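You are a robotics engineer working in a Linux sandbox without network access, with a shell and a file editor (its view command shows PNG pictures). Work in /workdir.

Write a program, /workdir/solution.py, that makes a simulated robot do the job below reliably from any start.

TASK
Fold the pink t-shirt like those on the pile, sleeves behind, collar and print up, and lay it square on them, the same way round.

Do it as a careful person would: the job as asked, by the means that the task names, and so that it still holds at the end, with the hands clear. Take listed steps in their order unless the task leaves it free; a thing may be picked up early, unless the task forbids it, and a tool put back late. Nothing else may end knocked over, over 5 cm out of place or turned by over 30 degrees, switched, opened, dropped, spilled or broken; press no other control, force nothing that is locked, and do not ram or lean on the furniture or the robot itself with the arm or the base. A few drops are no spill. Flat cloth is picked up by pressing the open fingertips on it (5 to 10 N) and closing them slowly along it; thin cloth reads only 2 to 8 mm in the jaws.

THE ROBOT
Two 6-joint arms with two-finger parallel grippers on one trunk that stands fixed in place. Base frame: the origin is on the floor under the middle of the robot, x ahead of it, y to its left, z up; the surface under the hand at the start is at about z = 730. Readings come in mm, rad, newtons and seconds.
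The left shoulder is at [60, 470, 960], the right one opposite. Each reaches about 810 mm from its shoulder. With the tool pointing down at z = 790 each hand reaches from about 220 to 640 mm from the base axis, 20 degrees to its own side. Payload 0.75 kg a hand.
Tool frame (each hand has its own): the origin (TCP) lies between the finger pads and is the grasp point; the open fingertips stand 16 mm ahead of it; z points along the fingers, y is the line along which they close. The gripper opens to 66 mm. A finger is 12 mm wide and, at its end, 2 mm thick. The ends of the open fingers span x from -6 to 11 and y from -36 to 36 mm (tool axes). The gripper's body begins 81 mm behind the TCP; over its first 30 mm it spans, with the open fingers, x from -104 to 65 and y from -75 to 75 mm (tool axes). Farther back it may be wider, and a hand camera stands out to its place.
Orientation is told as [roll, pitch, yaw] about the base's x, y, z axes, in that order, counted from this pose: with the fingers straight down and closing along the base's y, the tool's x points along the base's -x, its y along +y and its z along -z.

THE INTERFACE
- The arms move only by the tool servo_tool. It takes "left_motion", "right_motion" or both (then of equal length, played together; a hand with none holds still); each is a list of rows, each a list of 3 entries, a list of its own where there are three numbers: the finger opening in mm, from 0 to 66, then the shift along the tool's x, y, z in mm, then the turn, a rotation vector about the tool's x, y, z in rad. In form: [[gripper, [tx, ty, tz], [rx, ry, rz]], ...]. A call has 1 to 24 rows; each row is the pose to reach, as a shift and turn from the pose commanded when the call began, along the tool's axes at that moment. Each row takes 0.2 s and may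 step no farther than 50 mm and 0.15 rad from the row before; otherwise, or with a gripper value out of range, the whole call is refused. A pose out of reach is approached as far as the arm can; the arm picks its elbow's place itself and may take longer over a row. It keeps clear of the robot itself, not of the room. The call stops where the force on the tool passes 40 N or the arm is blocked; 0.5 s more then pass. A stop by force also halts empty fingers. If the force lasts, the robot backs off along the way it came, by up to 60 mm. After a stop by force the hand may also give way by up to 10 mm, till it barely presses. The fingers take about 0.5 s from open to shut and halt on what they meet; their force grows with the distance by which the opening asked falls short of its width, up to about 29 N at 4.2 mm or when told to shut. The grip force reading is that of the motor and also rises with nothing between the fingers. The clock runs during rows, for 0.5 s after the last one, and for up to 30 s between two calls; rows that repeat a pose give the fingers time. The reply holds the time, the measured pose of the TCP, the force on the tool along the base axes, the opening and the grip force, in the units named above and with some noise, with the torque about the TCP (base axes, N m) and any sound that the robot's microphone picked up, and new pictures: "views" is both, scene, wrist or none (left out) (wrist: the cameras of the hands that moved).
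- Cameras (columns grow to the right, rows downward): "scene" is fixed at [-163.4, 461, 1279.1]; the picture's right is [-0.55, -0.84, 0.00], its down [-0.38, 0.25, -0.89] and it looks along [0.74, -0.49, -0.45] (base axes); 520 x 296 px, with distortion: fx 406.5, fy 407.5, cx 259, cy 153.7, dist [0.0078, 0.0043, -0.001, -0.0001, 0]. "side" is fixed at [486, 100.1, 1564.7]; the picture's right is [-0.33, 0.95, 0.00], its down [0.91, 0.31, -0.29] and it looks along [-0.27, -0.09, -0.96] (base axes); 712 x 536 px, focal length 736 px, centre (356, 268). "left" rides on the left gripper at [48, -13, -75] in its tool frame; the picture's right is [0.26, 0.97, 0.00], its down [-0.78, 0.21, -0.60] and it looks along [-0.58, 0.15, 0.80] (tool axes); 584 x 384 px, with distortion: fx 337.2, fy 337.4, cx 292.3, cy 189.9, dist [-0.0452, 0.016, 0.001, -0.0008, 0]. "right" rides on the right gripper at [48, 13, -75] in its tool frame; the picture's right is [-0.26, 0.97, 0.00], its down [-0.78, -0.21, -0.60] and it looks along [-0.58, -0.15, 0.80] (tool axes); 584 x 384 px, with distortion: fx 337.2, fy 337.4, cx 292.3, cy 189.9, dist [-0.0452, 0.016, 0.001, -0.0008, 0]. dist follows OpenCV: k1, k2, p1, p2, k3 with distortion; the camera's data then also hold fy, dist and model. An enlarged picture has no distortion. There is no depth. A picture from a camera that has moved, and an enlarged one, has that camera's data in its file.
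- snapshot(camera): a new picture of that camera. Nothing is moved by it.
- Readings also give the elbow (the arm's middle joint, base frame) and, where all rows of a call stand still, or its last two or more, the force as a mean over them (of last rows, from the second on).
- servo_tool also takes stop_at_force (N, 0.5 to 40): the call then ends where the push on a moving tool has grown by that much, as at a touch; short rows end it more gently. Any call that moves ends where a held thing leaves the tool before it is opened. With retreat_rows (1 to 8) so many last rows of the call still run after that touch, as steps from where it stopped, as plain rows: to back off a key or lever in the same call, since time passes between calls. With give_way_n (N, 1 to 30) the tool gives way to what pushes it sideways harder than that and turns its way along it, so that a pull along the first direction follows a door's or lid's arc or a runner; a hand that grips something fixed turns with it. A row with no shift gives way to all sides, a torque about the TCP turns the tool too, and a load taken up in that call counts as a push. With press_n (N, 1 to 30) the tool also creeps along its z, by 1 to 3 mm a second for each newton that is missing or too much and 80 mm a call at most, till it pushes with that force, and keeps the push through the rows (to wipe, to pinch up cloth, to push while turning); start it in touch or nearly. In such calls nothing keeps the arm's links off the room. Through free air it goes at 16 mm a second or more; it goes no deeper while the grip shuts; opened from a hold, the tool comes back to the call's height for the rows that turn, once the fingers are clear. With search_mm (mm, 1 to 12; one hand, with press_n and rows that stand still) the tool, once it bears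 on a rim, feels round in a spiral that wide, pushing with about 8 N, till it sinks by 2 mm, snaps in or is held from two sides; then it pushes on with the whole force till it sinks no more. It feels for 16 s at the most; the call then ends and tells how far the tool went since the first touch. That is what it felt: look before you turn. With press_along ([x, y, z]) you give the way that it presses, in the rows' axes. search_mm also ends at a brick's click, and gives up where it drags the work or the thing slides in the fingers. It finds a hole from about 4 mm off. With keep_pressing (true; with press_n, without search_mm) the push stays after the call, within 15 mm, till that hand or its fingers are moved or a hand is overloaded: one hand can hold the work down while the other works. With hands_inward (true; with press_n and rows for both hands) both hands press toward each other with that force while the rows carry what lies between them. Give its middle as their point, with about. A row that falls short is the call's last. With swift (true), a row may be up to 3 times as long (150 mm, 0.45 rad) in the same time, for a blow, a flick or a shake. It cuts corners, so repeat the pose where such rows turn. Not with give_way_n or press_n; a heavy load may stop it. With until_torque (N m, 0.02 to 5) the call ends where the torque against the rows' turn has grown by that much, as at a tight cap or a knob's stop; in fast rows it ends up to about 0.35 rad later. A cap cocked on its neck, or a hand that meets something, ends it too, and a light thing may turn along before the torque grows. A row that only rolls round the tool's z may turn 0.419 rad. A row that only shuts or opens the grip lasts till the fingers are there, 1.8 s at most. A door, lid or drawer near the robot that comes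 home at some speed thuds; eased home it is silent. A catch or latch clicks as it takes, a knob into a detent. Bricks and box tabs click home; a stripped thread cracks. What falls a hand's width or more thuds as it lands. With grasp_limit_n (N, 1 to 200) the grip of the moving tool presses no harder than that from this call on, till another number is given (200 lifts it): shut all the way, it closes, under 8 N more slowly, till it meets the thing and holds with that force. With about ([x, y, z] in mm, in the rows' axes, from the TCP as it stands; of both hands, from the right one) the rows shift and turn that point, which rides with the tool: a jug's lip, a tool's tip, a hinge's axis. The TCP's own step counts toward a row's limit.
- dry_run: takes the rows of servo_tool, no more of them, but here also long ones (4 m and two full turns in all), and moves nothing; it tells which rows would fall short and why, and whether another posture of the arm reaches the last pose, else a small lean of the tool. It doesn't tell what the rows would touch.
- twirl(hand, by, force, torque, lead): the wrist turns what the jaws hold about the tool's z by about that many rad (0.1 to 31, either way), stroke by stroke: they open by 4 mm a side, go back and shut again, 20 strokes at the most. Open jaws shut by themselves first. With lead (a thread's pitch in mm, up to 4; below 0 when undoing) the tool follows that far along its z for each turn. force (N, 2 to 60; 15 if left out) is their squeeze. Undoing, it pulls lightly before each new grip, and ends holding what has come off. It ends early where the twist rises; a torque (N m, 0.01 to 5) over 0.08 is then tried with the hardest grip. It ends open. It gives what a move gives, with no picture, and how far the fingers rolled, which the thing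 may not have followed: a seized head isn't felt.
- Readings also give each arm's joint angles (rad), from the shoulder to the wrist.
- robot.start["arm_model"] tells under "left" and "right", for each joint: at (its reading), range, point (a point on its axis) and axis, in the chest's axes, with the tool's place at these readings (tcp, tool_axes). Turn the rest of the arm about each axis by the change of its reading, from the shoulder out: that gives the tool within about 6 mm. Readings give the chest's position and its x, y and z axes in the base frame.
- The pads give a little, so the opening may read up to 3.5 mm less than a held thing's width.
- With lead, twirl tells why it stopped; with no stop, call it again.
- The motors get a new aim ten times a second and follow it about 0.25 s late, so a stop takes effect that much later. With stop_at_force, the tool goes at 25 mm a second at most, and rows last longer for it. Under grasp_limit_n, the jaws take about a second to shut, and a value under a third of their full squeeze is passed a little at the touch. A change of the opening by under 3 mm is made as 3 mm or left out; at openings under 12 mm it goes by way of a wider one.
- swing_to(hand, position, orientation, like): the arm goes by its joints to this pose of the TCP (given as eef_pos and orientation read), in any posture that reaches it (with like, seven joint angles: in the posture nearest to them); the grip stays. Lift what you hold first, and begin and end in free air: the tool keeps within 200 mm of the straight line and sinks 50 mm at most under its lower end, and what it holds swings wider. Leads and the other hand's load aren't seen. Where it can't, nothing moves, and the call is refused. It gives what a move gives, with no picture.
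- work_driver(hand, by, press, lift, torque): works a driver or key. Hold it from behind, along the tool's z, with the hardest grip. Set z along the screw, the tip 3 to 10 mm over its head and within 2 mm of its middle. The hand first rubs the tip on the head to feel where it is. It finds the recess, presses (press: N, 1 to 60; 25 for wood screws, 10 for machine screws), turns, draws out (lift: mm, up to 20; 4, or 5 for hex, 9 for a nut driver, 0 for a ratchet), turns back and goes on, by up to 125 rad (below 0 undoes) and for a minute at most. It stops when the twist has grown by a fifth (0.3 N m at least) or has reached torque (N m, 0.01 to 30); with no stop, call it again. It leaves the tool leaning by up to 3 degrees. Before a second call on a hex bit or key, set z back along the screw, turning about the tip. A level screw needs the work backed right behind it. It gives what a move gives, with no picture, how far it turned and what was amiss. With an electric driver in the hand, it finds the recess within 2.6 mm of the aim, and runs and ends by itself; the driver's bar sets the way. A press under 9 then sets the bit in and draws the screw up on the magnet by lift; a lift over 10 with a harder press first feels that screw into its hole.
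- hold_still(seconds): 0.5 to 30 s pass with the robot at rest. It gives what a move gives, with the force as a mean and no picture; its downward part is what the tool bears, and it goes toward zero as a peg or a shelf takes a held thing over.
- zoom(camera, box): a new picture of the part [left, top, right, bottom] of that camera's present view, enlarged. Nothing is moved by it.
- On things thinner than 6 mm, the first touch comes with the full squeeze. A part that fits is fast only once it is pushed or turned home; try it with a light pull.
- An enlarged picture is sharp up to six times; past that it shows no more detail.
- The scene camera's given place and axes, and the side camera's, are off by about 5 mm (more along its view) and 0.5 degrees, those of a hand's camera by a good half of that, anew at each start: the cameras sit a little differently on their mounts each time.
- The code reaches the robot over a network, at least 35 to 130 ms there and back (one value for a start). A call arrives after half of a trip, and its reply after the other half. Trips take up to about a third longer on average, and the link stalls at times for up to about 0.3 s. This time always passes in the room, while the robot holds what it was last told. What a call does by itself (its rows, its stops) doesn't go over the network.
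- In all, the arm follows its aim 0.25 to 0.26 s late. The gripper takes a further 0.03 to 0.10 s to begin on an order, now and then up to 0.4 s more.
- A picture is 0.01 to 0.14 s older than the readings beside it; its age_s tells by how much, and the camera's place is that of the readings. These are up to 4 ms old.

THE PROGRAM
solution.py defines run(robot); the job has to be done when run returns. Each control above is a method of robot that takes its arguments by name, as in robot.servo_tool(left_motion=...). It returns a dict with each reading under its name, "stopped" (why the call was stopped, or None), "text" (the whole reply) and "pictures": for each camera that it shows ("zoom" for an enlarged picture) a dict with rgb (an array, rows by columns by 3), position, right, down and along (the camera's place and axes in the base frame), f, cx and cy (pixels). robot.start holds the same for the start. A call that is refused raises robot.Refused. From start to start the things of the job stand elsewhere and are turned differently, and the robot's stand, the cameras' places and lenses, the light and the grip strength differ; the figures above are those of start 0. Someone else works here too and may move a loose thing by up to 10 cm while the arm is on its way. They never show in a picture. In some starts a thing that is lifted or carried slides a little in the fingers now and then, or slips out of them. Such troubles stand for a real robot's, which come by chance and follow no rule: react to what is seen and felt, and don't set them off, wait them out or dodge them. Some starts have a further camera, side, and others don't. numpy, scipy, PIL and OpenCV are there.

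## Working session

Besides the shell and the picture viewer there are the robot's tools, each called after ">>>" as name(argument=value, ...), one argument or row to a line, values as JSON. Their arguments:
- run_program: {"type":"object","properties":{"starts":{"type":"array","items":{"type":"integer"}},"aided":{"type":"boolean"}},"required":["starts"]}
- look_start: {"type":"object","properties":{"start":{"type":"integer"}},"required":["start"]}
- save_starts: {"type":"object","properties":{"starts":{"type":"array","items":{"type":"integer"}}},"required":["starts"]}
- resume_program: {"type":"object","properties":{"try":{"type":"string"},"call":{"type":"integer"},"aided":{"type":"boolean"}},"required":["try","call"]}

Start 0 reads:
time_s: 0.0
left_eef_pos: [375.3, 300.7, 1058.4]
left_orientation: [0.009, 0.016, -0.002]
left_ft_force: [0.7, 0.2, 0.2]
left_moment: [-0.02, 0.0, 0.04]
left_grip_width: 66.0
left_gripper_force: 0.0
left_joint angles: [0.494, 0.007, 0.0, 1.569, 0.0, 1.585, 0.49]
left_elbow: [113.9, 441.1, 1260.1]
right_eef_pos: [285.7, -36.9, 1049.6]
right_orientation: [-0.021, 0.01, 0.007]
right_ft_force: [-1.3, 0.1, -0.9]
right_moment: [0.02, -0.02, -0.02]
right_grip_width: 66.0
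right_gripper_force: 0.1
right_joint angles: [1.091, 0.51, 0.0, 0.871, 0.0, 1.784, 1.084]
right_elbow: [152.1, -294.1, 1193.0]
chest position: [0.0, -0.1, 960.1]
chest axes: [[1.0, 0.0, 0.0], [0.0, 1.0, 0.0], [0.0, 0.0, 1.0]]
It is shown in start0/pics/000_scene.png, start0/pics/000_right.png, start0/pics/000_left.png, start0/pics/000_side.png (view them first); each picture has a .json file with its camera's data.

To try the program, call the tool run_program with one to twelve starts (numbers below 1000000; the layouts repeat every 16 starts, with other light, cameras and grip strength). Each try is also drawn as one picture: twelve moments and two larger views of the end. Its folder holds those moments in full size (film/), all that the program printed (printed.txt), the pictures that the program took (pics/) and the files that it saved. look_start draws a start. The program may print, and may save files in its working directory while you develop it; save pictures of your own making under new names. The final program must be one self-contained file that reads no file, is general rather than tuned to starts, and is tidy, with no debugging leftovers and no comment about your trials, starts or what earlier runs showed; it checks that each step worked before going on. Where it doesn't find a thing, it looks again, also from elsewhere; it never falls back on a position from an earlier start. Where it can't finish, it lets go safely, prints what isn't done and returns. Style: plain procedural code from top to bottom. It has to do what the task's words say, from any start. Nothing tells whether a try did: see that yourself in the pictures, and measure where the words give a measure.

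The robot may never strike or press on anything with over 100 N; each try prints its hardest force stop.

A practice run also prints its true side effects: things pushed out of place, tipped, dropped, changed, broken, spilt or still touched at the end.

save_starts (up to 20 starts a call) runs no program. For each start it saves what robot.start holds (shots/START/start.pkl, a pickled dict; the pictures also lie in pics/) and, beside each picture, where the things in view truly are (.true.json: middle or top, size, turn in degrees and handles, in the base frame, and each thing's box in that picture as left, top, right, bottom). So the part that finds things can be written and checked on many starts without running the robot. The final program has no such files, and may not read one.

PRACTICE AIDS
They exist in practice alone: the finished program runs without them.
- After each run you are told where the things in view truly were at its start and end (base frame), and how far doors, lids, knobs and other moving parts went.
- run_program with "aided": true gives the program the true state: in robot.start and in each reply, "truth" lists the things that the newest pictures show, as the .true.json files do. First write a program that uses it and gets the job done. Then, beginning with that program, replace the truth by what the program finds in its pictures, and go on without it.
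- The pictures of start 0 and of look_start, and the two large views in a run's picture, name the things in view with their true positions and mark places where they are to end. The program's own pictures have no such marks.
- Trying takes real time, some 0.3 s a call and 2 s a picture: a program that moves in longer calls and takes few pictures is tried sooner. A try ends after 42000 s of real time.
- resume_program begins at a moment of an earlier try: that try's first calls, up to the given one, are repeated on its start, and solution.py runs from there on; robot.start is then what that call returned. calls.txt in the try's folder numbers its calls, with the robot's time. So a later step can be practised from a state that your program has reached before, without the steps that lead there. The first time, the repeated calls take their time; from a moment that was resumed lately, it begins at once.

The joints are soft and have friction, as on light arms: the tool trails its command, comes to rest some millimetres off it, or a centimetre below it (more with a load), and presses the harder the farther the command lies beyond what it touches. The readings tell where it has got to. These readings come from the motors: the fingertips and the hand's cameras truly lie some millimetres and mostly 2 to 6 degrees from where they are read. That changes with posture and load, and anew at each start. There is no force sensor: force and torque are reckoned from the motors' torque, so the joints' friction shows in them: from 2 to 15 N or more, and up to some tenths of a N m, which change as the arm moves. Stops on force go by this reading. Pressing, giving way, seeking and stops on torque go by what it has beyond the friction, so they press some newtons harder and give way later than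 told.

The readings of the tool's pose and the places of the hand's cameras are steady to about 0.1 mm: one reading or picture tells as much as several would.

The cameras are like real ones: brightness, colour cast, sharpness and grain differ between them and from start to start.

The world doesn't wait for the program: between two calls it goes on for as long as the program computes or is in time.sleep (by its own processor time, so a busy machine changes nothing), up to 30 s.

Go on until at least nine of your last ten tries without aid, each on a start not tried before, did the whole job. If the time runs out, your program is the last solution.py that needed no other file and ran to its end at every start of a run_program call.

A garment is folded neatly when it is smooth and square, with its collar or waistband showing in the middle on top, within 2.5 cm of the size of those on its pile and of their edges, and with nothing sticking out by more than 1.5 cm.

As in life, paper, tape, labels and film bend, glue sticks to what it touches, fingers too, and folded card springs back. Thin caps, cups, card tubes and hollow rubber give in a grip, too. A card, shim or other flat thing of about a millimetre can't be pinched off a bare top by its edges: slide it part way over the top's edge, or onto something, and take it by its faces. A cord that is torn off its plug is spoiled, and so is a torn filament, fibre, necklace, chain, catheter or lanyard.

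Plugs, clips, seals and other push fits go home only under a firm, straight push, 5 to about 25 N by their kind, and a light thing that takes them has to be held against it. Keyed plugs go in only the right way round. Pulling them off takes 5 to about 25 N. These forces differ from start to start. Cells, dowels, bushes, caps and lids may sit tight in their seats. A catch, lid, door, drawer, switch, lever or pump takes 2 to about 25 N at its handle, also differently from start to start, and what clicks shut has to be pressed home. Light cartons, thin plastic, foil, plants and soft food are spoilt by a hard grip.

```bash
cd /workdir; ls -laR . | head -50; for f in start0/pics/*.json; do echo $f; cat $f; echo; done; nproc; free -g; python3 -V
```

```text
.:
total 16
drwxr-xr-x  4 agent agent 4096 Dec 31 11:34 .
drwxr-xr-x 22 root  root  4096 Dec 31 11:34 ..
drwxr-xr-x  2 agent agent 4096 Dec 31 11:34 pics
drwxr-xr-x  3 agent agent 4096 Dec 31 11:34 start0

./pics:
total 8
drwxr-xr-x 2 agent agent 4096 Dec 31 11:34 .
drwxr-xr-x 4 agent agent 4096 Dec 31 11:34 ..

./start0:
total 12
drwxr-xr-x 3 agent agent 4096 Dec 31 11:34 .
drwxr-xr-x 4 agent agent 4096 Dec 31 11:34 ..
drwxr-xr-x 2 agent agent 4096 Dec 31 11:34 pics

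./start0/pics:
total 1384
drwxr-xr-x 2 agent agent   4096 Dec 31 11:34 .
drwxr-xr-x 3 agent agent   4096 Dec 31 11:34 ..
-rw-r--r-- 1 agent agent    270 Jan  1  1970 000_left.json
-rw-r--r-- 1 agent agent 287639 Jan  1  1970 000_left.png
-rw-r--r-- 1 agent agent    274 Jan  1  1970 000_right.json
-rw-r--r-- 1 agent agent 325549 Jan  1  1970 000_right.png
-rw-r--r-- 1 agent agent    274 Jan  1  1970 000_scene.json
-rw-r--r-- 1 agent agent 195311 Jan  1  1970 000_scene.png
-rw-r--r-- 1 agent agent    196 Jan  1  1970 000_side.json
-rw-r--r-- 1 agent agent 577479 Jan  1  1970 000_side.png
start0/pics/000_left.json
{"position": [327.4, 287.6, 1133.2], "right": [-0.2538, 0.9672, 0.014], "down": [0.7853, 0.1974, 0.5868], "along": [0.5647, 0.16, -0.8096], "f": 337.2, "cx": 292.3, "cy": 189.9, "fy": 337.4, "dist": [-0.0452, 0.016, 0.001, -0.0008, 0], "model": "radial", "age_s": 0.025}
start0/pics/000_right.json
{"position": [238.1, -22.8, 1124.8], "right": [0.2501, 0.968, -0.0204], "down": [0.7832, -0.1899, 0.5921], "along": [0.5693, -0.1641, -0.8056], "f": 337.2, "cx": 292.3, "cy": 189.9, "fy": 337.4, "dist": [-0.0452, 0.016, 0.001, -0.0008, 0], "model": "radial", "age_s": 0.038}
start0/pics/000_scene.json
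{"position": [-163.4, 461.0, 1279.1], "right": [-0.5498, -0.8353, 0.0], "down": [-0.3792, 0.2496, -0.891], "along": [0.7443, -0.4899, -0.454], "f": 406.5, "cx": 259.0, "cy": 153.7, "fy": 407.5, "dist": [0.0078, 0.0043, -0.001, -0.0001, 0], "model": "radial", "age_s": 0.088}
start0/pics/000_side.json
{"position": [486.0, 100.1, 1564.7], "right": [-0.3263, 0.9453, 0.0], "down": [0.9054, 0.3125, -0.2874], "along": [-0.2717, -0.0938, -0.9578], "f": 736.3, "cx": 356.0, "cy": 268.0, "age_s": 0.051}
2
               total        used        free      shared  buff/cache   available
Mem:               3           0           3           0           0           3
Swap:              0           0           0
Python 3.13.15
```

View /workdir/start0/pics/000_scene.png

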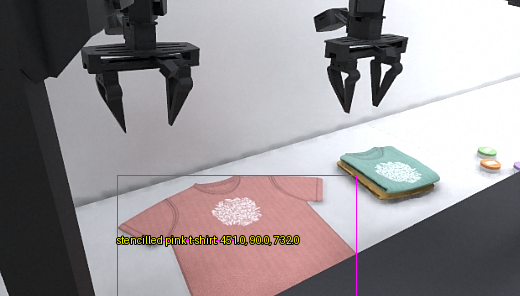

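View /workdir/start0/pics/000_side.png

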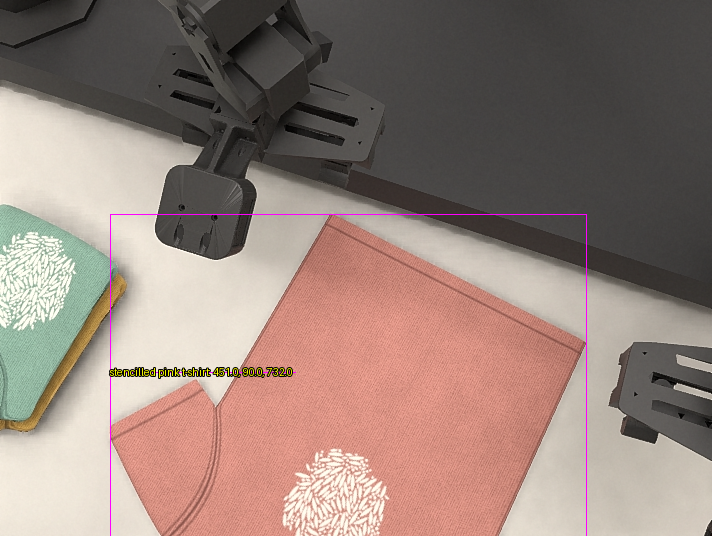

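View /workdir/start0/pics/000_left.png

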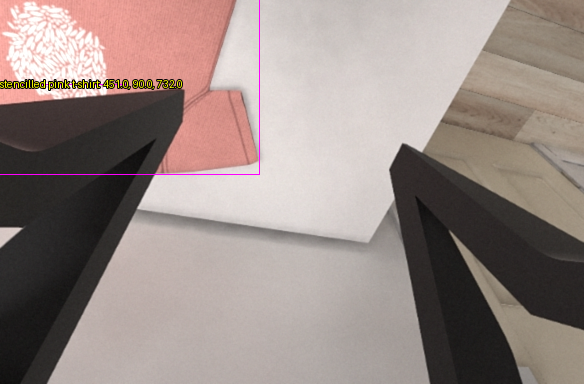

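View /workdir/start0/pics/000_right.png

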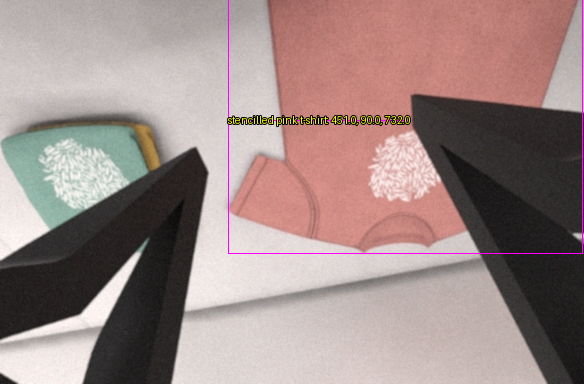

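>>> save_starts(
  starts=[0,1,2,3,4,5,6,7,8,9,10,11,12,13,14,15],
)

```text
shots/0: start.pkl, pics/000_scene.true.json, pics/000_right.true.json, pics/000_left.true.json, pics/000_side.true.json
shots/1: start.pkl, pics/000_scene.true.json, pics/000_right.true.json, pics/000_left.true.json, pics/000_side.true.json
shots/2: start.pkl, pics/000_scene.true.json, pics/000_right.true.json, pics/000_left.true.json, pics/000_side.true.json
shots/3: start.pkl, pics/000_scene.true.json, pics/000_right.true.json, pics/000_left.true.json, pics/000_side.true.json
shots/4: start.pkl, pics/000_scene.true.json, pics/000_right.true.json, pics/000_left.true.json, pics/000_side.true.json
shots/5: start.pkl, pics/000_scene.true.json, pics/000_right.true.json, pics/000_left.true.json, pics/000_side.true.json
shots/6: start.pkl, pics/000_scene.true.json, pics/000_right.true.json, pics/000_left.true.json, pics/000_side.true.json
shots/7: start.pkl, pics/000_scene.true.json, pics/000_right.true.json, pics/000_left.true.json, pics/000_side.true.json
shots/8: start.pkl, pics/000_scene.true.json, pics/000_right.true.json, pics/000_left.true.json, pics/000_side.true.json
shots/9: start.pkl, pics/000_scene.true.json, pics/000_right.true.json, pics/000_left.true.json, pics/000_side.true.json
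shots/10: start.pkl, pics/000_scene.true.json, pics/000_right.true.json, pics/000_left.true.json, pics/000_side.true.json
shots/11: start.pkl, pics/000_scene.true.json, pics/000_right.true.json, pics/000_left.true.json, pics/000_side.true.json
shots/12: start.pkl, pics/000_scene.true.json, pics/000_right.true.json, pics/000_left.true.json, pics/000_side.true.json
shots/13: start.pkl, pics/000_scene.true.json, pics/000_right.true.json, pics/000_left.true.json, pics/000_side.true.json
shots/14: start.pkl, pics/000_scene.true.json, pics/000_right.true.json, pics/000_left.true.json, pics/000_side.true.json
shots/15: start.pkl, pics/000_scene.true.json, pics/000_right.true.json, pics/000_left.true.json, pics/000_side.true.json
```

```bash
cd /workdir; ls shots/0 shots/0/pics; for f in shots/0/pics/*.true.json; do echo $f; cat $f; echo; done; python3 -c "
import pickle
d=pickle.load(open('shots/0/start.pkl','rb'))
for k,v in d.items():
    if k=='pictures':
        for c,p in v.items(): print(c,{a:(b if a!='rgb' else b.shape) for a,b in p.items()})
    else: print(k,':',v)
"
```

```text
shots/0:
pics
start.pkl

shots/0/pics:
000_left.json
000_left.png
000_left.true.json
000_right.json
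000_right.png
000_right.true.json
000_scene.json
000_scene.png
000_scene.true.json
000_side.json
000_side.png
000_side.true.json
shots/0/pics/000_left.true.json
{"time_s": 0.0, "things": [{"name": "stencilled pink t-shirt", "centre": [451.0, 90.0, 732.0], "corners": [[196.0, -38.0, 732.0], [525.0, -177.0, 733.0], [604.0, 321.0, 733.0], [248.0, 291.0, 732.0]], "top_z": 739.0, "own_corners": [[248.0, 291.0, 732.0], [196.0, -38.0, 732.0], [525.0, -177.0, 733.0], [604.0, 321.0, 733.0]], "lies_open": 1.0, "neck": [651.0, 58.0, 732.0], "box": [-5, -8, 259, 174]}]}
shots/0/pics/000_right.true.json
{"time_s": 0.0, "things": [{"name": "stencilled pink t-shirt", "centre": [451.0, 90.0, 732.0], "corners": [[196.0, -38.0, 732.0], [525.0, -177.0, 733.0], [604.0, 321.0, 733.0], [248.0, 291.0, 732.0]], "top_z": 739.0, "own_corners": [[248.0, 291.0, 732.0], [196.0, -38.0, 732.0], [525.0, -177.0, 733.0], [604.0, 321.0, 733.0]], "lies_open": 1.0, "neck": [651.0, 58.0, 732.0], "box": [228, -8, 582, 253]}]}
shots/0/pics/000_scene.true.json
{"time_s": 0.0, "things": [{"name": "stencilled pink t-shirt", "centre": [451.0, 90.0, 732.0], "corners": [[196.0, -38.0, 732.0], [525.0, -177.0, 733.0], [604.0, 321.0, 733.0], [248.0, 291.0, 732.0]], "top_z": 739.0, "own_corners": [[248.0, 291.0, 732.0], [196.0, -38.0, 732.0], [525.0, -177.0, 733.0], [604.0, 321.0, 733.0]], "lies_open": 1.0, "neck": [651.0, 58.0, 732.0], "box": [117, 175, 356, 308]}]}
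shots/0/pics/000_side.true.json
{"time_s": 0.0, "things": [{"name": "stencilled pink t-shirt", "centre": [451.0, 90.0, 732.0], "corners": [[196.0, -38.0, 732.0], [525.0, -177.0, 733.0], [604.0, 321.0, 733.0], [248.0, 291.0, 732.0]], "top_z": 739.0, "own_corners": [[248.0, 291.0, 732.0], [196.0, -38.0, 732.0], [525.0, -177.0, 733.0], [604.0, 321.0, 733.0]], "lies_open": 1.0, "neck": [651.0, 58.0, 732.0], "box": [110, 214, 586, 536]}]}
stopped : None
text : time_s: 0.0
left_eef_pos: [375.3, 300.7, 1058.4]
left_orientation: [0.009, 0.016, -0.002]
left_ft_force: [0.7, 0.2, 0.2]
left_moment: [-0.02, 0.0, 0.04]
left_grip_width: 66.0
left_gripper_force: 0.0
left_joint angles: [0.494, 0.007, 0.0, 1.569, 0.0, 1.585, 0.49]
left_elbow: [113.9, 441.1, 1260.1]
right_eef_pos: [285.7, -36.9, 1049.6]
right_orientation: [-0.021, 0.01, 0.007]
right_ft_force: [-1.3, 0.1, -0.9]
right_moment: [0.02, -0.02, -0.02]
right_grip_width: 66.0
right_gripper_force: 0.1
right_joint angles: [1.091, 0.51, 0.0, 0.871, 0.0, 1.784, 1.084]
right_elbow: [152.1, -294.1, 1193.0]
chest position: [0.0, -0.1, 960.1]
chest axes: [[1.0, 0.0, 0.0], [0.0, 1.0, 0.0], [0.0, 0.0, 1.0]]
time_s : 0.0
left_eef_pos : [375.3, 300.7, 1058.4]
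left_orientation : [0.009, 0.016, -0.002]
left_ft_force : [0.7, 0.2, 0.2]
left_moment : [-0.02, 0.0, 0.04]
left_grip_width : 66.0
left_gripper_force : 0.0
left_joint angles : [0.494, 0.007, 0.0, 1.569, 0.0, 1.585, 0.49]
left_elbow : [113.9, 441.1, 1260.1]
right_eef_pos : [285.7, -36.9, 1049.6]
right_orientation : [-0.021, 0.01, 0.007]
right_ft_force : [-1.3, 0.1, -0.9]
right_moment : [0.02, -0.02, -0.02]
right_grip_width : 66.0
right_gripper_force : 0.1
right_joint angles : [1.091, 0.51, 0.0, 0.871, 0.0, 1.784, 1.084]
right_elbow : [152.1, -294.1, 1193.0]
chest position : [0.0, -0.1, 960.1]
chest axes : [[1.0, 0.0, 0.0], [0.0, 1.0, 0.0], [0.0, 0.0, 1.0]]
scene {'position': array([-163.4,  461. , 1279.1]), 'right': array([-0.5498, -0.8353,  0.    ]), 'down': array([-0.3792,  0.2496, -0.891 ]), 'along': array([ 0.7443, -0.4899, -0.454 ]), 'f': 406.5, 'cx': 259.0, 'cy': 153.7, 'fy': 407.5, 'dist': array([ 0.0078,  0.0043, -0.001 , -0.0001,  0.    ]), 'model': 'radial', 'age_s': 0.088, 'rgb': (296, 520, 3)}
right {'position': array([ 238.1,  -22.8, 1124.8]), 'right': array([ 0.2501,  0.968 , -0.0204]), 'down': array([ 0.7832, -0.1899,  0.5921]), 'along': array([ 0.5693, -0.1641, -0.8056]), 'f': 337.2, 'cx': 292.3, 'cy': 189.9, 'fy': 337.4, 'dist': array([-0.0452,  0.016 ,  0.001 , -0.0008,  0.    ]), 'model': 'radial', 'age_s': 0.038, 'rgb': (384, 584, 3)}
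left {'position': array([ 327.4,  287.6, 1133.2]), 'right': array([-0.2538,  0.9672,  0.014 ]), 'down': array([0.7853, 0.1974, 0.5868]), 'along': array([ 0.5647,  0.16  , -0.8096]), 'f': 337.2, 'cx': 292.3, 'cy': 189.9, 'fy': 337.4, 'dist': array([-0.0452,  0.016 ,  0.001 , -0.0008,  0.    ]), 'model': 'radial', 'age_s': 0.025, 'rgb': (384, 584, 3)}
side {'position': array([ 486. ,  100.1, 1564.7]), 'right': array([-0.3263,  0.9453,  0.    ]), 'down': array([ 0.9054,  0.3125, -0.2874]), 'along': array([-0.2717, -0.0938, -0.9578]), 'f': 736.3, 'cx': 356.0, 'cy': 268.0, 'age_s': 0.051, 'rgb': (536, 712, 3)}
arm_model : {'left': {'at': [0.49323, 0.00698, 0.0, 1.5687, 0.00017, 1.58476, 0.49114], 'range': [[-3.05433, 3.05433], [-1.81514, 1.22173], [0.0, 0.0], [0.03491, 3.10669], [-3.05433, 3.05433], [-1.8326, 2.19911], [-3.05433, 3.05433]], 'point': [[60.0, 470.0, -48.1], [60.0, 470.0, 0.0], [60.0, 470.0, 0.0], [114.3, 440.8, 299.6], [290.4, 346.1, 298.6], [378.5, 298.8, 298.1], [376.8, 299.7, 193.4]], 'axis': [[0.0, 0.0, -1.0], [0.4735, 0.8808, 0.0], [0.0, 0.0, 0.0], [0.4735, 0.8808, 0.0], [-0.8808, 0.4735, 0.0048], [0.4735, 0.8808, -0.0002], [0.0166, -0.0087, 0.9998]], 'slides': [False, False, False, False, False, False, False], 'tcp': [375.3, 300.5, 98.4], 'tool_axes': [[-0.9999, 0.0013, 0.0159], [0.0014, 1.0, 0.0087], [-0.0159, 0.0087, -0.9998]]}, 'right': {'at': [1.09048, 0.50981, 0.0, 0.87074, 0.0007, 1.78425, 1.08298], 'range': [[-3.05433, 3.05433], [-1.81514, 1.22173], [0.0, 0.0], [0.03491, 3.10669], [-3.05433, 3.05433], [-1.8326, 2.19911], [-3.05433, 3.05433]], 'point': [[60.0, -470.0, -48.0], [60.0, -470.0, 0.0], [60.0, -470.0, 0.0], [151.7, -294.1, 232.8], [242.4, -119.9, 270.6], [287.8, -32.8, 289.5], [286.6, -34.9, 184.8]], 'axis': [[0.0, 0.0, 1.0], [-0.8868, 0.4621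, 0.0], [0.0, 0.0, 0.0], [-0.8868, 0.4621, 0.0], [0.4538, 0.8708, 0.189], [-0.8869, 0.462, 0.0006], [-0.0113, -0.0204, -0.9997]], 'slides': [False, False, False, False, False, False, False], 'tcp': [285.6, -36.9, 89.8], 'tool_axes': [[-0.9999, -0.0067, 0.0107], [-0.0069, 0.9998, -0.0203], [-0.0105, -0.0204, -0.9997]]}}
```

```bash
cd /workdir; mkdir -p dev; cat > dev/overview.py <<'E'
import pickle,json,numpy as np,cv2
from PIL import Image
for i in range(16):
    d=pickle.load(open(f'shots/{i}/start.pkl','rb'))
    t=json.load(open(f'shots/{i}/pics/000_scene.true.json'))['things']
    print(i,d['left_eef_pos'],d['right_eef_pos'],d['chest position'],np.round(d['pictures']['scene']['position']),np.round(d['pictures']['side']['position']), d['arm_model']['left']['point'][1])
    for th in t:
        print('    ',{k:v for k,v in th.items() if k not in('box','corners')})
for cam,(w,h) in dict(scene=(520,296),side=(520,391)).items():
    ims=[cv2.resize(pickle.load(open(f'shots/{i}/start.pkl','rb'))['pictures'][cam]['rgb'],(w,h)) for i in range(16)]
    Image.fromarray(np.vstack([np.hstack(ims[r*4:r*4+4]) for r in range(4)])).save(f'dev/ov_{cam}.png')
E
python3 dev/overview.py
```

```text
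0 [375.3, 300.7, 1058.4] [285.7, -36.9, 1049.6] [0.0, -0.1, 960.1] [-163.  461. 1279.] [ 486.  100. 1565.] [60.0, 470.0, 0.0]
     {'name': 'stencilled pink t-shirt', 'centre': [451.0, 90.0, 732.0], 'top_z': 739.0, 'own_corners': [[248.0, 291.0, 732.0], [196.0, -38.0, 732.0], [525.0, -177.0, 733.0], [604.0, 321.0, 733.0]], 'lies_open': 1.0, 'neck': [651.0, 58.0, 732.0]}
1 [387.6, 326.8, 1047.9] [285.0, -40.6, 1049.3] [0.0, -0.0, 959.8] [ 640.  455. 1444.] [  96.  201. 1548.] [60.0, 470.0, 0.0]
     {'name': 'stencilled pink t-shirt', 'centre': [463.0, 142.0, 732.0], 'top_z': 739.0, 'own_corners': [[226.0, 301.0, 732.0], [237.0, -32.0, 732.0], [586.0, -106.0, 733.0], [569.0, 398.0, 733.0]], 'lies_open': 1.0, 'neck': [666.0, 149.0, 732.0]}
     {'name': 'folded green t-shirt', 'centre': [475.0, -314.0, 761.0], 'size': [189.0, 229.0, 21.0], 'yaw': -61.0, 'tilt': 0, 'foot_top_z': [751.0, 772.0]}
2 [337.9, 102.5, 972.1] [356.5, -216.3, 958.2] [0.1, -0.0, 960.0] [ 511. -612. 1234.] [ 157.  -48. 1582.] [60.0, 470.0, 0.0]
     {'name': 'stencilled pink t-shirt', 'centre': [446.0, -35.0, 732.0], 'top_z': 738.0, 'own_corners': [[213.0, 130.0, 732.0], [216.0, -203.0, 732.0], [563.0, -286.0, 733.0], [559.0, 218.0, 733.0]], 'lies_open': 1.0, 'neck': [649.0, -33.0, 732.0]}
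     {'name': 'folded green t-shirt', 'centre': [422.0, -545.0, 761.0], 'size': [189.0, 229.0, 21.0], 'yaw': -60.0, 'tilt': 0, 'foot_top_z': [751.0, 772.0]}
     {'name': 'folded yellow t-shirt', 'centre': [428.0, -540.0, 740.0], 'size': [189.0, 229.0, 21.0], 'yaw': -62.0, 'tilt': 0, 'foot_top_z': [728.0, 752.0]}
3 [322.8, 145.0, 1047.1] [330.2, -123.4, 1000.9] [-0.1, 0.1, 960.1] [ -67. -474. 1245.] [ 121.  147. 1556.] [60.0, 470.0, 0.0]
     {'name': 'stencilled pink t-shirt', 'centre': [424.0, 12.0, 732.0], 'top_z': 739.0, 'own_corners': [[192.0, 177.0, 732.0], [193.0, -156.0, 732.0], [540.0, -240.0, 733.0], [537.0, 265.0, 733.0]], 'lies_open': 1.0, 'neck': [627.0, 13.0, 732.0]}
     {'name': 'folded green t-shirt', 'centre': [439.0, -446.0, 761.0], 'size': [189.0, 229.0, 21.0], 'yaw': -109.0, 'tilt': 0, 'foot_top_z': [751.0, 772.0]}
     {'name': 'folded yellow t-shirt', 'centre': [449.0, -443.0, 740.0], 'size': [189.0, 229.0, 21.0], 'yaw': -112.0, 'tilt': 0, 'foot_top_z': [728.0, 752.0]}
4 [312.1, 167.9, 1063.0] [280.9, -64.3, 1046.7] [0.1, 0.0, 960.1] [ 578. -332. 1374.] [ 302.  173. 1564.] [60.0, 470.0, 0.0]
     {'name': 'stencilled pink t-shirt', 'centre': [428.0, 103.0, 732.0], 'top_z': 738.0, 'own_corners': [[196.0, 269.0, 732.0], [197.0, -64.0, 732.0], [544.0, -149.0, 733.0], [542.0, 356.0, 733.0]], 'lies_open': 1.0, 'neck': [631.0, 104.0, 732.0]}
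     {'name': 'folded green t-shirt', 'centre': [378.0, -385.0, 761.0], 'size': [189.0, 229.0, 21.0], 'yaw': -91.0, 'tilt': 0, 'foot_top_z': [751.0, 772.0]}
5 [338.1, 102.3, 977.2] [436.8, -358.1, 1013.0] [-0.0, 0.2, 959.9] [ 507.  439. 1306.] [ 149. -165. 1588.] [60.0, 470.0, 0.0]
     {'name': 'stencilled pink t-shirt', 'centre': [497.0, -88.0, 732.0], 'top_z': 739.0, 'own_corners': [[298.0, 116.0, 732.0], [240.0, -212.0, 732.0], [567.0, -356.0, 733.0], [653.0, 141.0, 733.0]], 'lies_open': 1.0, 'neck': [697.0, -123.0, 732.0]}
     {'name': 'folded green t-shirt', 'centre': [502.0, -547.0, 761.0], 'size': [189.0, 229.0, 21.0], 'yaw': -69.0, 'tilt': 0, 'foot_top_z': [751.0, 772.0]}
     {'name': 'folded yellow t-shirt', 'centre': [511.0, -538.0, 740.0], 'size': [189.0, 229.0, 21.0], 'yaw': -72.0, 'tilt': 0, 'foot_top_z': [728.0, 752.0]}
6 [446.3, 313.5, 983.7] [283.7, -51.2, 1063.1] [0.1, -0.1, 960.0] [-142.  464. 1302.] [ 471.  182. 1575.] [60.0, 470.0, 0.0]
     {'name': 'stencilled pink t-shirt', 'centre': [465.0, 115.0, 732.0], 'top_z': 739.0, 'own_corners': [[226.0, 271.0, 732.0], [242.0, -62.0, 732.0], [592.0, -131.0, 733.0], [568.0, 373.0, 733.0]], 'lies_open': 1.0, 'neck': [668.0, 125.0, 732.0]}
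7 [472.3, 362.8, 980.1] [351.1, -21.9, 1026.2] [0.1, 0.1, 959.9] [ 367.  667. 1402.] [ 223.   90. 1596.] [60.0, 470.0, 0.0]
     {'name': 'stencilled pink t-shirt', 'centre': [463.0, 129.0, 732.0], 'top_z': 738.0, 'own_corners': [[204.0, 248.0, 732.0], [268.0, -79.0, 732.0], [624.0, -96.0, 732.0], [527.0, 399.0, 733.0]], 'lies_open': 1.0, 'neck': [662.0, 169.0, 732.0]}
     {'name': 'folded green t-shirt', 'centre': [440.0, -347.0, 761.0], 'size': [189.0, 229.0, 21.0], 'yaw': -86.0, 'tilt': 0, 'foot_top_z': [751.0, 772.0]}
     {'name': 'folded yellow t-shirt', 'centre': [452.0, -340.0, 740.0], 'size': [189.0, 229.0, 21.0], 'yaw': -89.0, 'tilt': 0, 'foot_top_z': [728.0, 752.0]}
8 [346.2, 70.4, 1030.4] [421.4, -256.4, 980.6] [0.1, 0.1, 960.3] [ 106.  256. 1443.] [ 138. -263. 1896.] [60.0, 470.0, 0.0]
     {'name': 'stencilled pink t-shirt', 'centre': [417.0, -122.0, 732.0], 'top_z': 739.0, 'own_corners': [[180.0, 37.0, 732.0], [191.0, -295.0, 732.0], [540.0, -370.0, 733.0], [522.0, 134.0, 732.0]], 'lies_open': 1.0, 'neck': [620.0, -115.0, 732.0]}
     {'name': 'folded green t-shirt', 'centre': [430.0, -580.0, 761.0], 'size': [189.0, 229.0, 21.0], 'yaw': -84.0, 'tilt': 0, 'foot_top_z': [751.0, 772.0]}
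     {'name': 'folded yellow t-shirt', 'centre': [442.0, -571.0, 740.0], 'size': [189.0, 229.0, 21.0], 'yaw': -87.0, 'tilt': 0, 'foot_top_z': [728.0, 752.0]}
9 [406.9, 281.7, 1058.4] [282.4, -55.4, 1043.0] [-0.0, -0.1, 960.0] [ 623.  351. 1478.] [  75.  100. 1932.] [60.0, 470.0, 0.0]
     {'name': 'stencilled pink t-shirt', 'centre': [440.0, 121.0, 732.0], 'top_z': 739.0, 'own_corners': [[242.0, 326.0, 732.0], [183.0, -2.0, 732.0], [508.0, -148.0, 733.0], [598.0, 349.0, 733.0]], 'lies_open': 1.0, 'neck': [640.0, 85.0, 732.0]}
10 [444.0, 314.6, 970.0] [284.7, -43.0, 1062.4] [0.1, -0.0, 959.9] [ 573. -244. 1412.] [ 182.  289. 1563.] [60.0, 470.0, 0.0]
     {'name': 'stencilled pink t-shirt', 'centre': [424.0, 167.0, 732.0], 'top_z': 739.0, 'own_corners': [[194.0, 335.0, 732.0], [191.0, 2.0, 732.0], [537.0, -86.0, 733.0], [541.0, 418.0, 733.0]], 'lies_open': 1.0, 'neck': [627.0, 166.0, 732.0]}
     {'name': 'folded green t-shirt', 'centre': [399.0, -294.0, 761.0], 'size': [189.0, 229.0, 21.0], 'yaw': -107.0, 'tilt': 0, 'foot_top_z': [751.0, 772.0]}
     {'name': 'folded yellow t-shirt', 'centre': [408.0, -292.0, 740.0], 'size': [189.0, 229.0, 21.0], 'yaw': -110.0, 'tilt': 0, 'foot_top_z': [728.0, 752.0]}
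11 [343.0, 80.7, 974.9] [365.6, -200.5, 962.8] [0.0, -0.0, 960.0] [ -58. -427. 1285.] [ 360. -107. 1567.] [60.0, 470.0, 0.0]
     {'name': 'stencilled pink t-shirt', 'centre': [464.0, -64.0, 732.0], 'top_z': 738.0, 'own_corners': [[233.0, 103.0, 732.0], [232.0, -230.0, 732.0], [579.0, -316.0, 733.0], [579.0, 188.0, 733.0]], 'lies_open': 1.0, 'neck': [667.0, -64.0, 732.0]}
     {'name': 'folded green t-shirt', 'centre': [453.0, -517.0, 761.0], 'size': [189.0, 229.0, 21.0], 'yaw': -89.0, 'tilt': 0, 'foot_top_z': [751.0, 772.0]}
     {'name': 'folded yellow t-shirt', 'centre': [463.0, -514.0, 740.0], 'size': [189.0, 229.0, 21.0], 'yaw': -92.0, 'tilt': 0, 'foot_top_z': [728.0, 752.0]}
12 [377.0, 177.5, 973.6] [343.2, -77.6, 979.2] [0.0, -0.1, 959.9] [ 500. -473. 1310.] [  87.   39. 1536.] [60.0, 470.0, 0.0]
     {'name': 'stencilled pink t-shirt', 'centre': [481.0, 138.0, 732.0], 'top_z': 738.0, 'own_corners': [[270.0, 330.0, 732.0], [232.0, -1.0, 732.0], [567.0, -125.0, 733.0], [623.0, 376.0, 733.0]], 'lies_open': 1.0, 'neck': [683.0, 116.0, 732.0]}
     {'name': 'folded green t-shirt', 'centre': [540.0, -391.0, 761.0], 'size': [189.0, 229.0, 21.0], 'yaw': -115.0, 'tilt': 0, 'foot_top_z': [751.0, 772.0]}
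13 [344.3, 78.6, 1000.4] [381.8, -301.1, 1023.3] [0.0, 0.1, 960.1] [ -81. -473. 1273.] [ 621.  -54. 1522.] [60.0, 470.0, 0.0]
     {'name': 'stencilled pink t-shirt', 'centre': [499.0, -105.0, 732.0], 'top_z': 738.0, 'own_corners': [[305.0, 103.0, 732.0], [239.0, -223.0, 732.0], [562.0, -375.0, 733.0], [661.0, 120.0, 733.0]], 'lies_open': 1.0, 'neck': [698.0, -145.0, 732.0]}
     {'name': 'folded green t-shirt', 'centre': [474.0, -528.0, 761.0], 'size': [189.0, 229.0, 21.0], 'yaw': -60.0, 'tilt': 0, 'foot_top_z': [751.0, 772.0]}
     {'name': 'folded yellow t-shirt', 'centre': [480.0, -524.0, 740.0], 'size': [189.0, 229.0, 21.0], 'yaw': -63.0, 'tilt': 0, 'foot_top_z': [728.0, 752.0]}
14 [386.6, 157.4, 971.7] [374.3, -182.8, 971.4] [0.1, -0.0, 959.9] [ 658. -238. 1442.] [ 124.   14. 1535.] [60.0, 470.0, 0.0]
     {'name': 'stencilled pink t-shirt', 'centre': [449.0, -34.0, 732.0], 'top_z': 739.0, 'own_corners': [[225.0, 142.0, 732.0], [211.0, -191.0, 732.0], [553.0, -291.0, 733.0], [574.0, 213.0, 733.0]], 'lies_open': 1.0, 'neck': [652.0, -43.0, 732.0]}
     {'name': 'folded green t-shirt', 'centre': [383.0, -454.0, 761.0], 'size': [189.0, 229.0, 21.0], 'yaw': -99.0, 'tilt': 0, 'foot_top_z': [751.0, 772.0]}
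     {'name': 'folded yellow t-shirt', 'centre': [393.0, -457.0, 740.0], 'size': [189.0, 229.0, 21.0], 'yaw': -101.0, 'tilt': 0, 'foot_top_z': [728.0, 752.0]}
15 [373.8, 186.7, 1003.6] [313.9, -162.7, 1035.4] [-0.1, -0.1, 959.9] [ -47.  442. 1292.] [ 286.  -92. 1572.] [60.0, 470.0, 0.0]
     {'name': 'stencilled pink t-shirt', 'centre': [453.0, 50.0, 732.0], 'top_z': 738.0, 'own_corners': [[213.0, 203.0, 732.0], [231.0, -130.0, 732.0], [582.0, -196.0, 733.0], [553.0, 308.0, 733.0]], 'lies_open': 1.0, 'neck': [656.0, 61.0, 732.0]}
     {'name': 'folded green t-shirt', 'centre': [434.0, -475.0, 761.0], 'size': [189.0, 229.0, 21.0], 'yaw': -78.0, 'tilt': 0, 'foot_top_z': [751.0, 772.0]}
     {'name': 'folded yellow t-shirt', 'centre': [444.0, -463.0, 740.0], 'size': [189.0, 229.0, 21.0], 'yaw': -81.0, 'tilt': 0, 'foot_top_z': [728.0, 752.0]}
```

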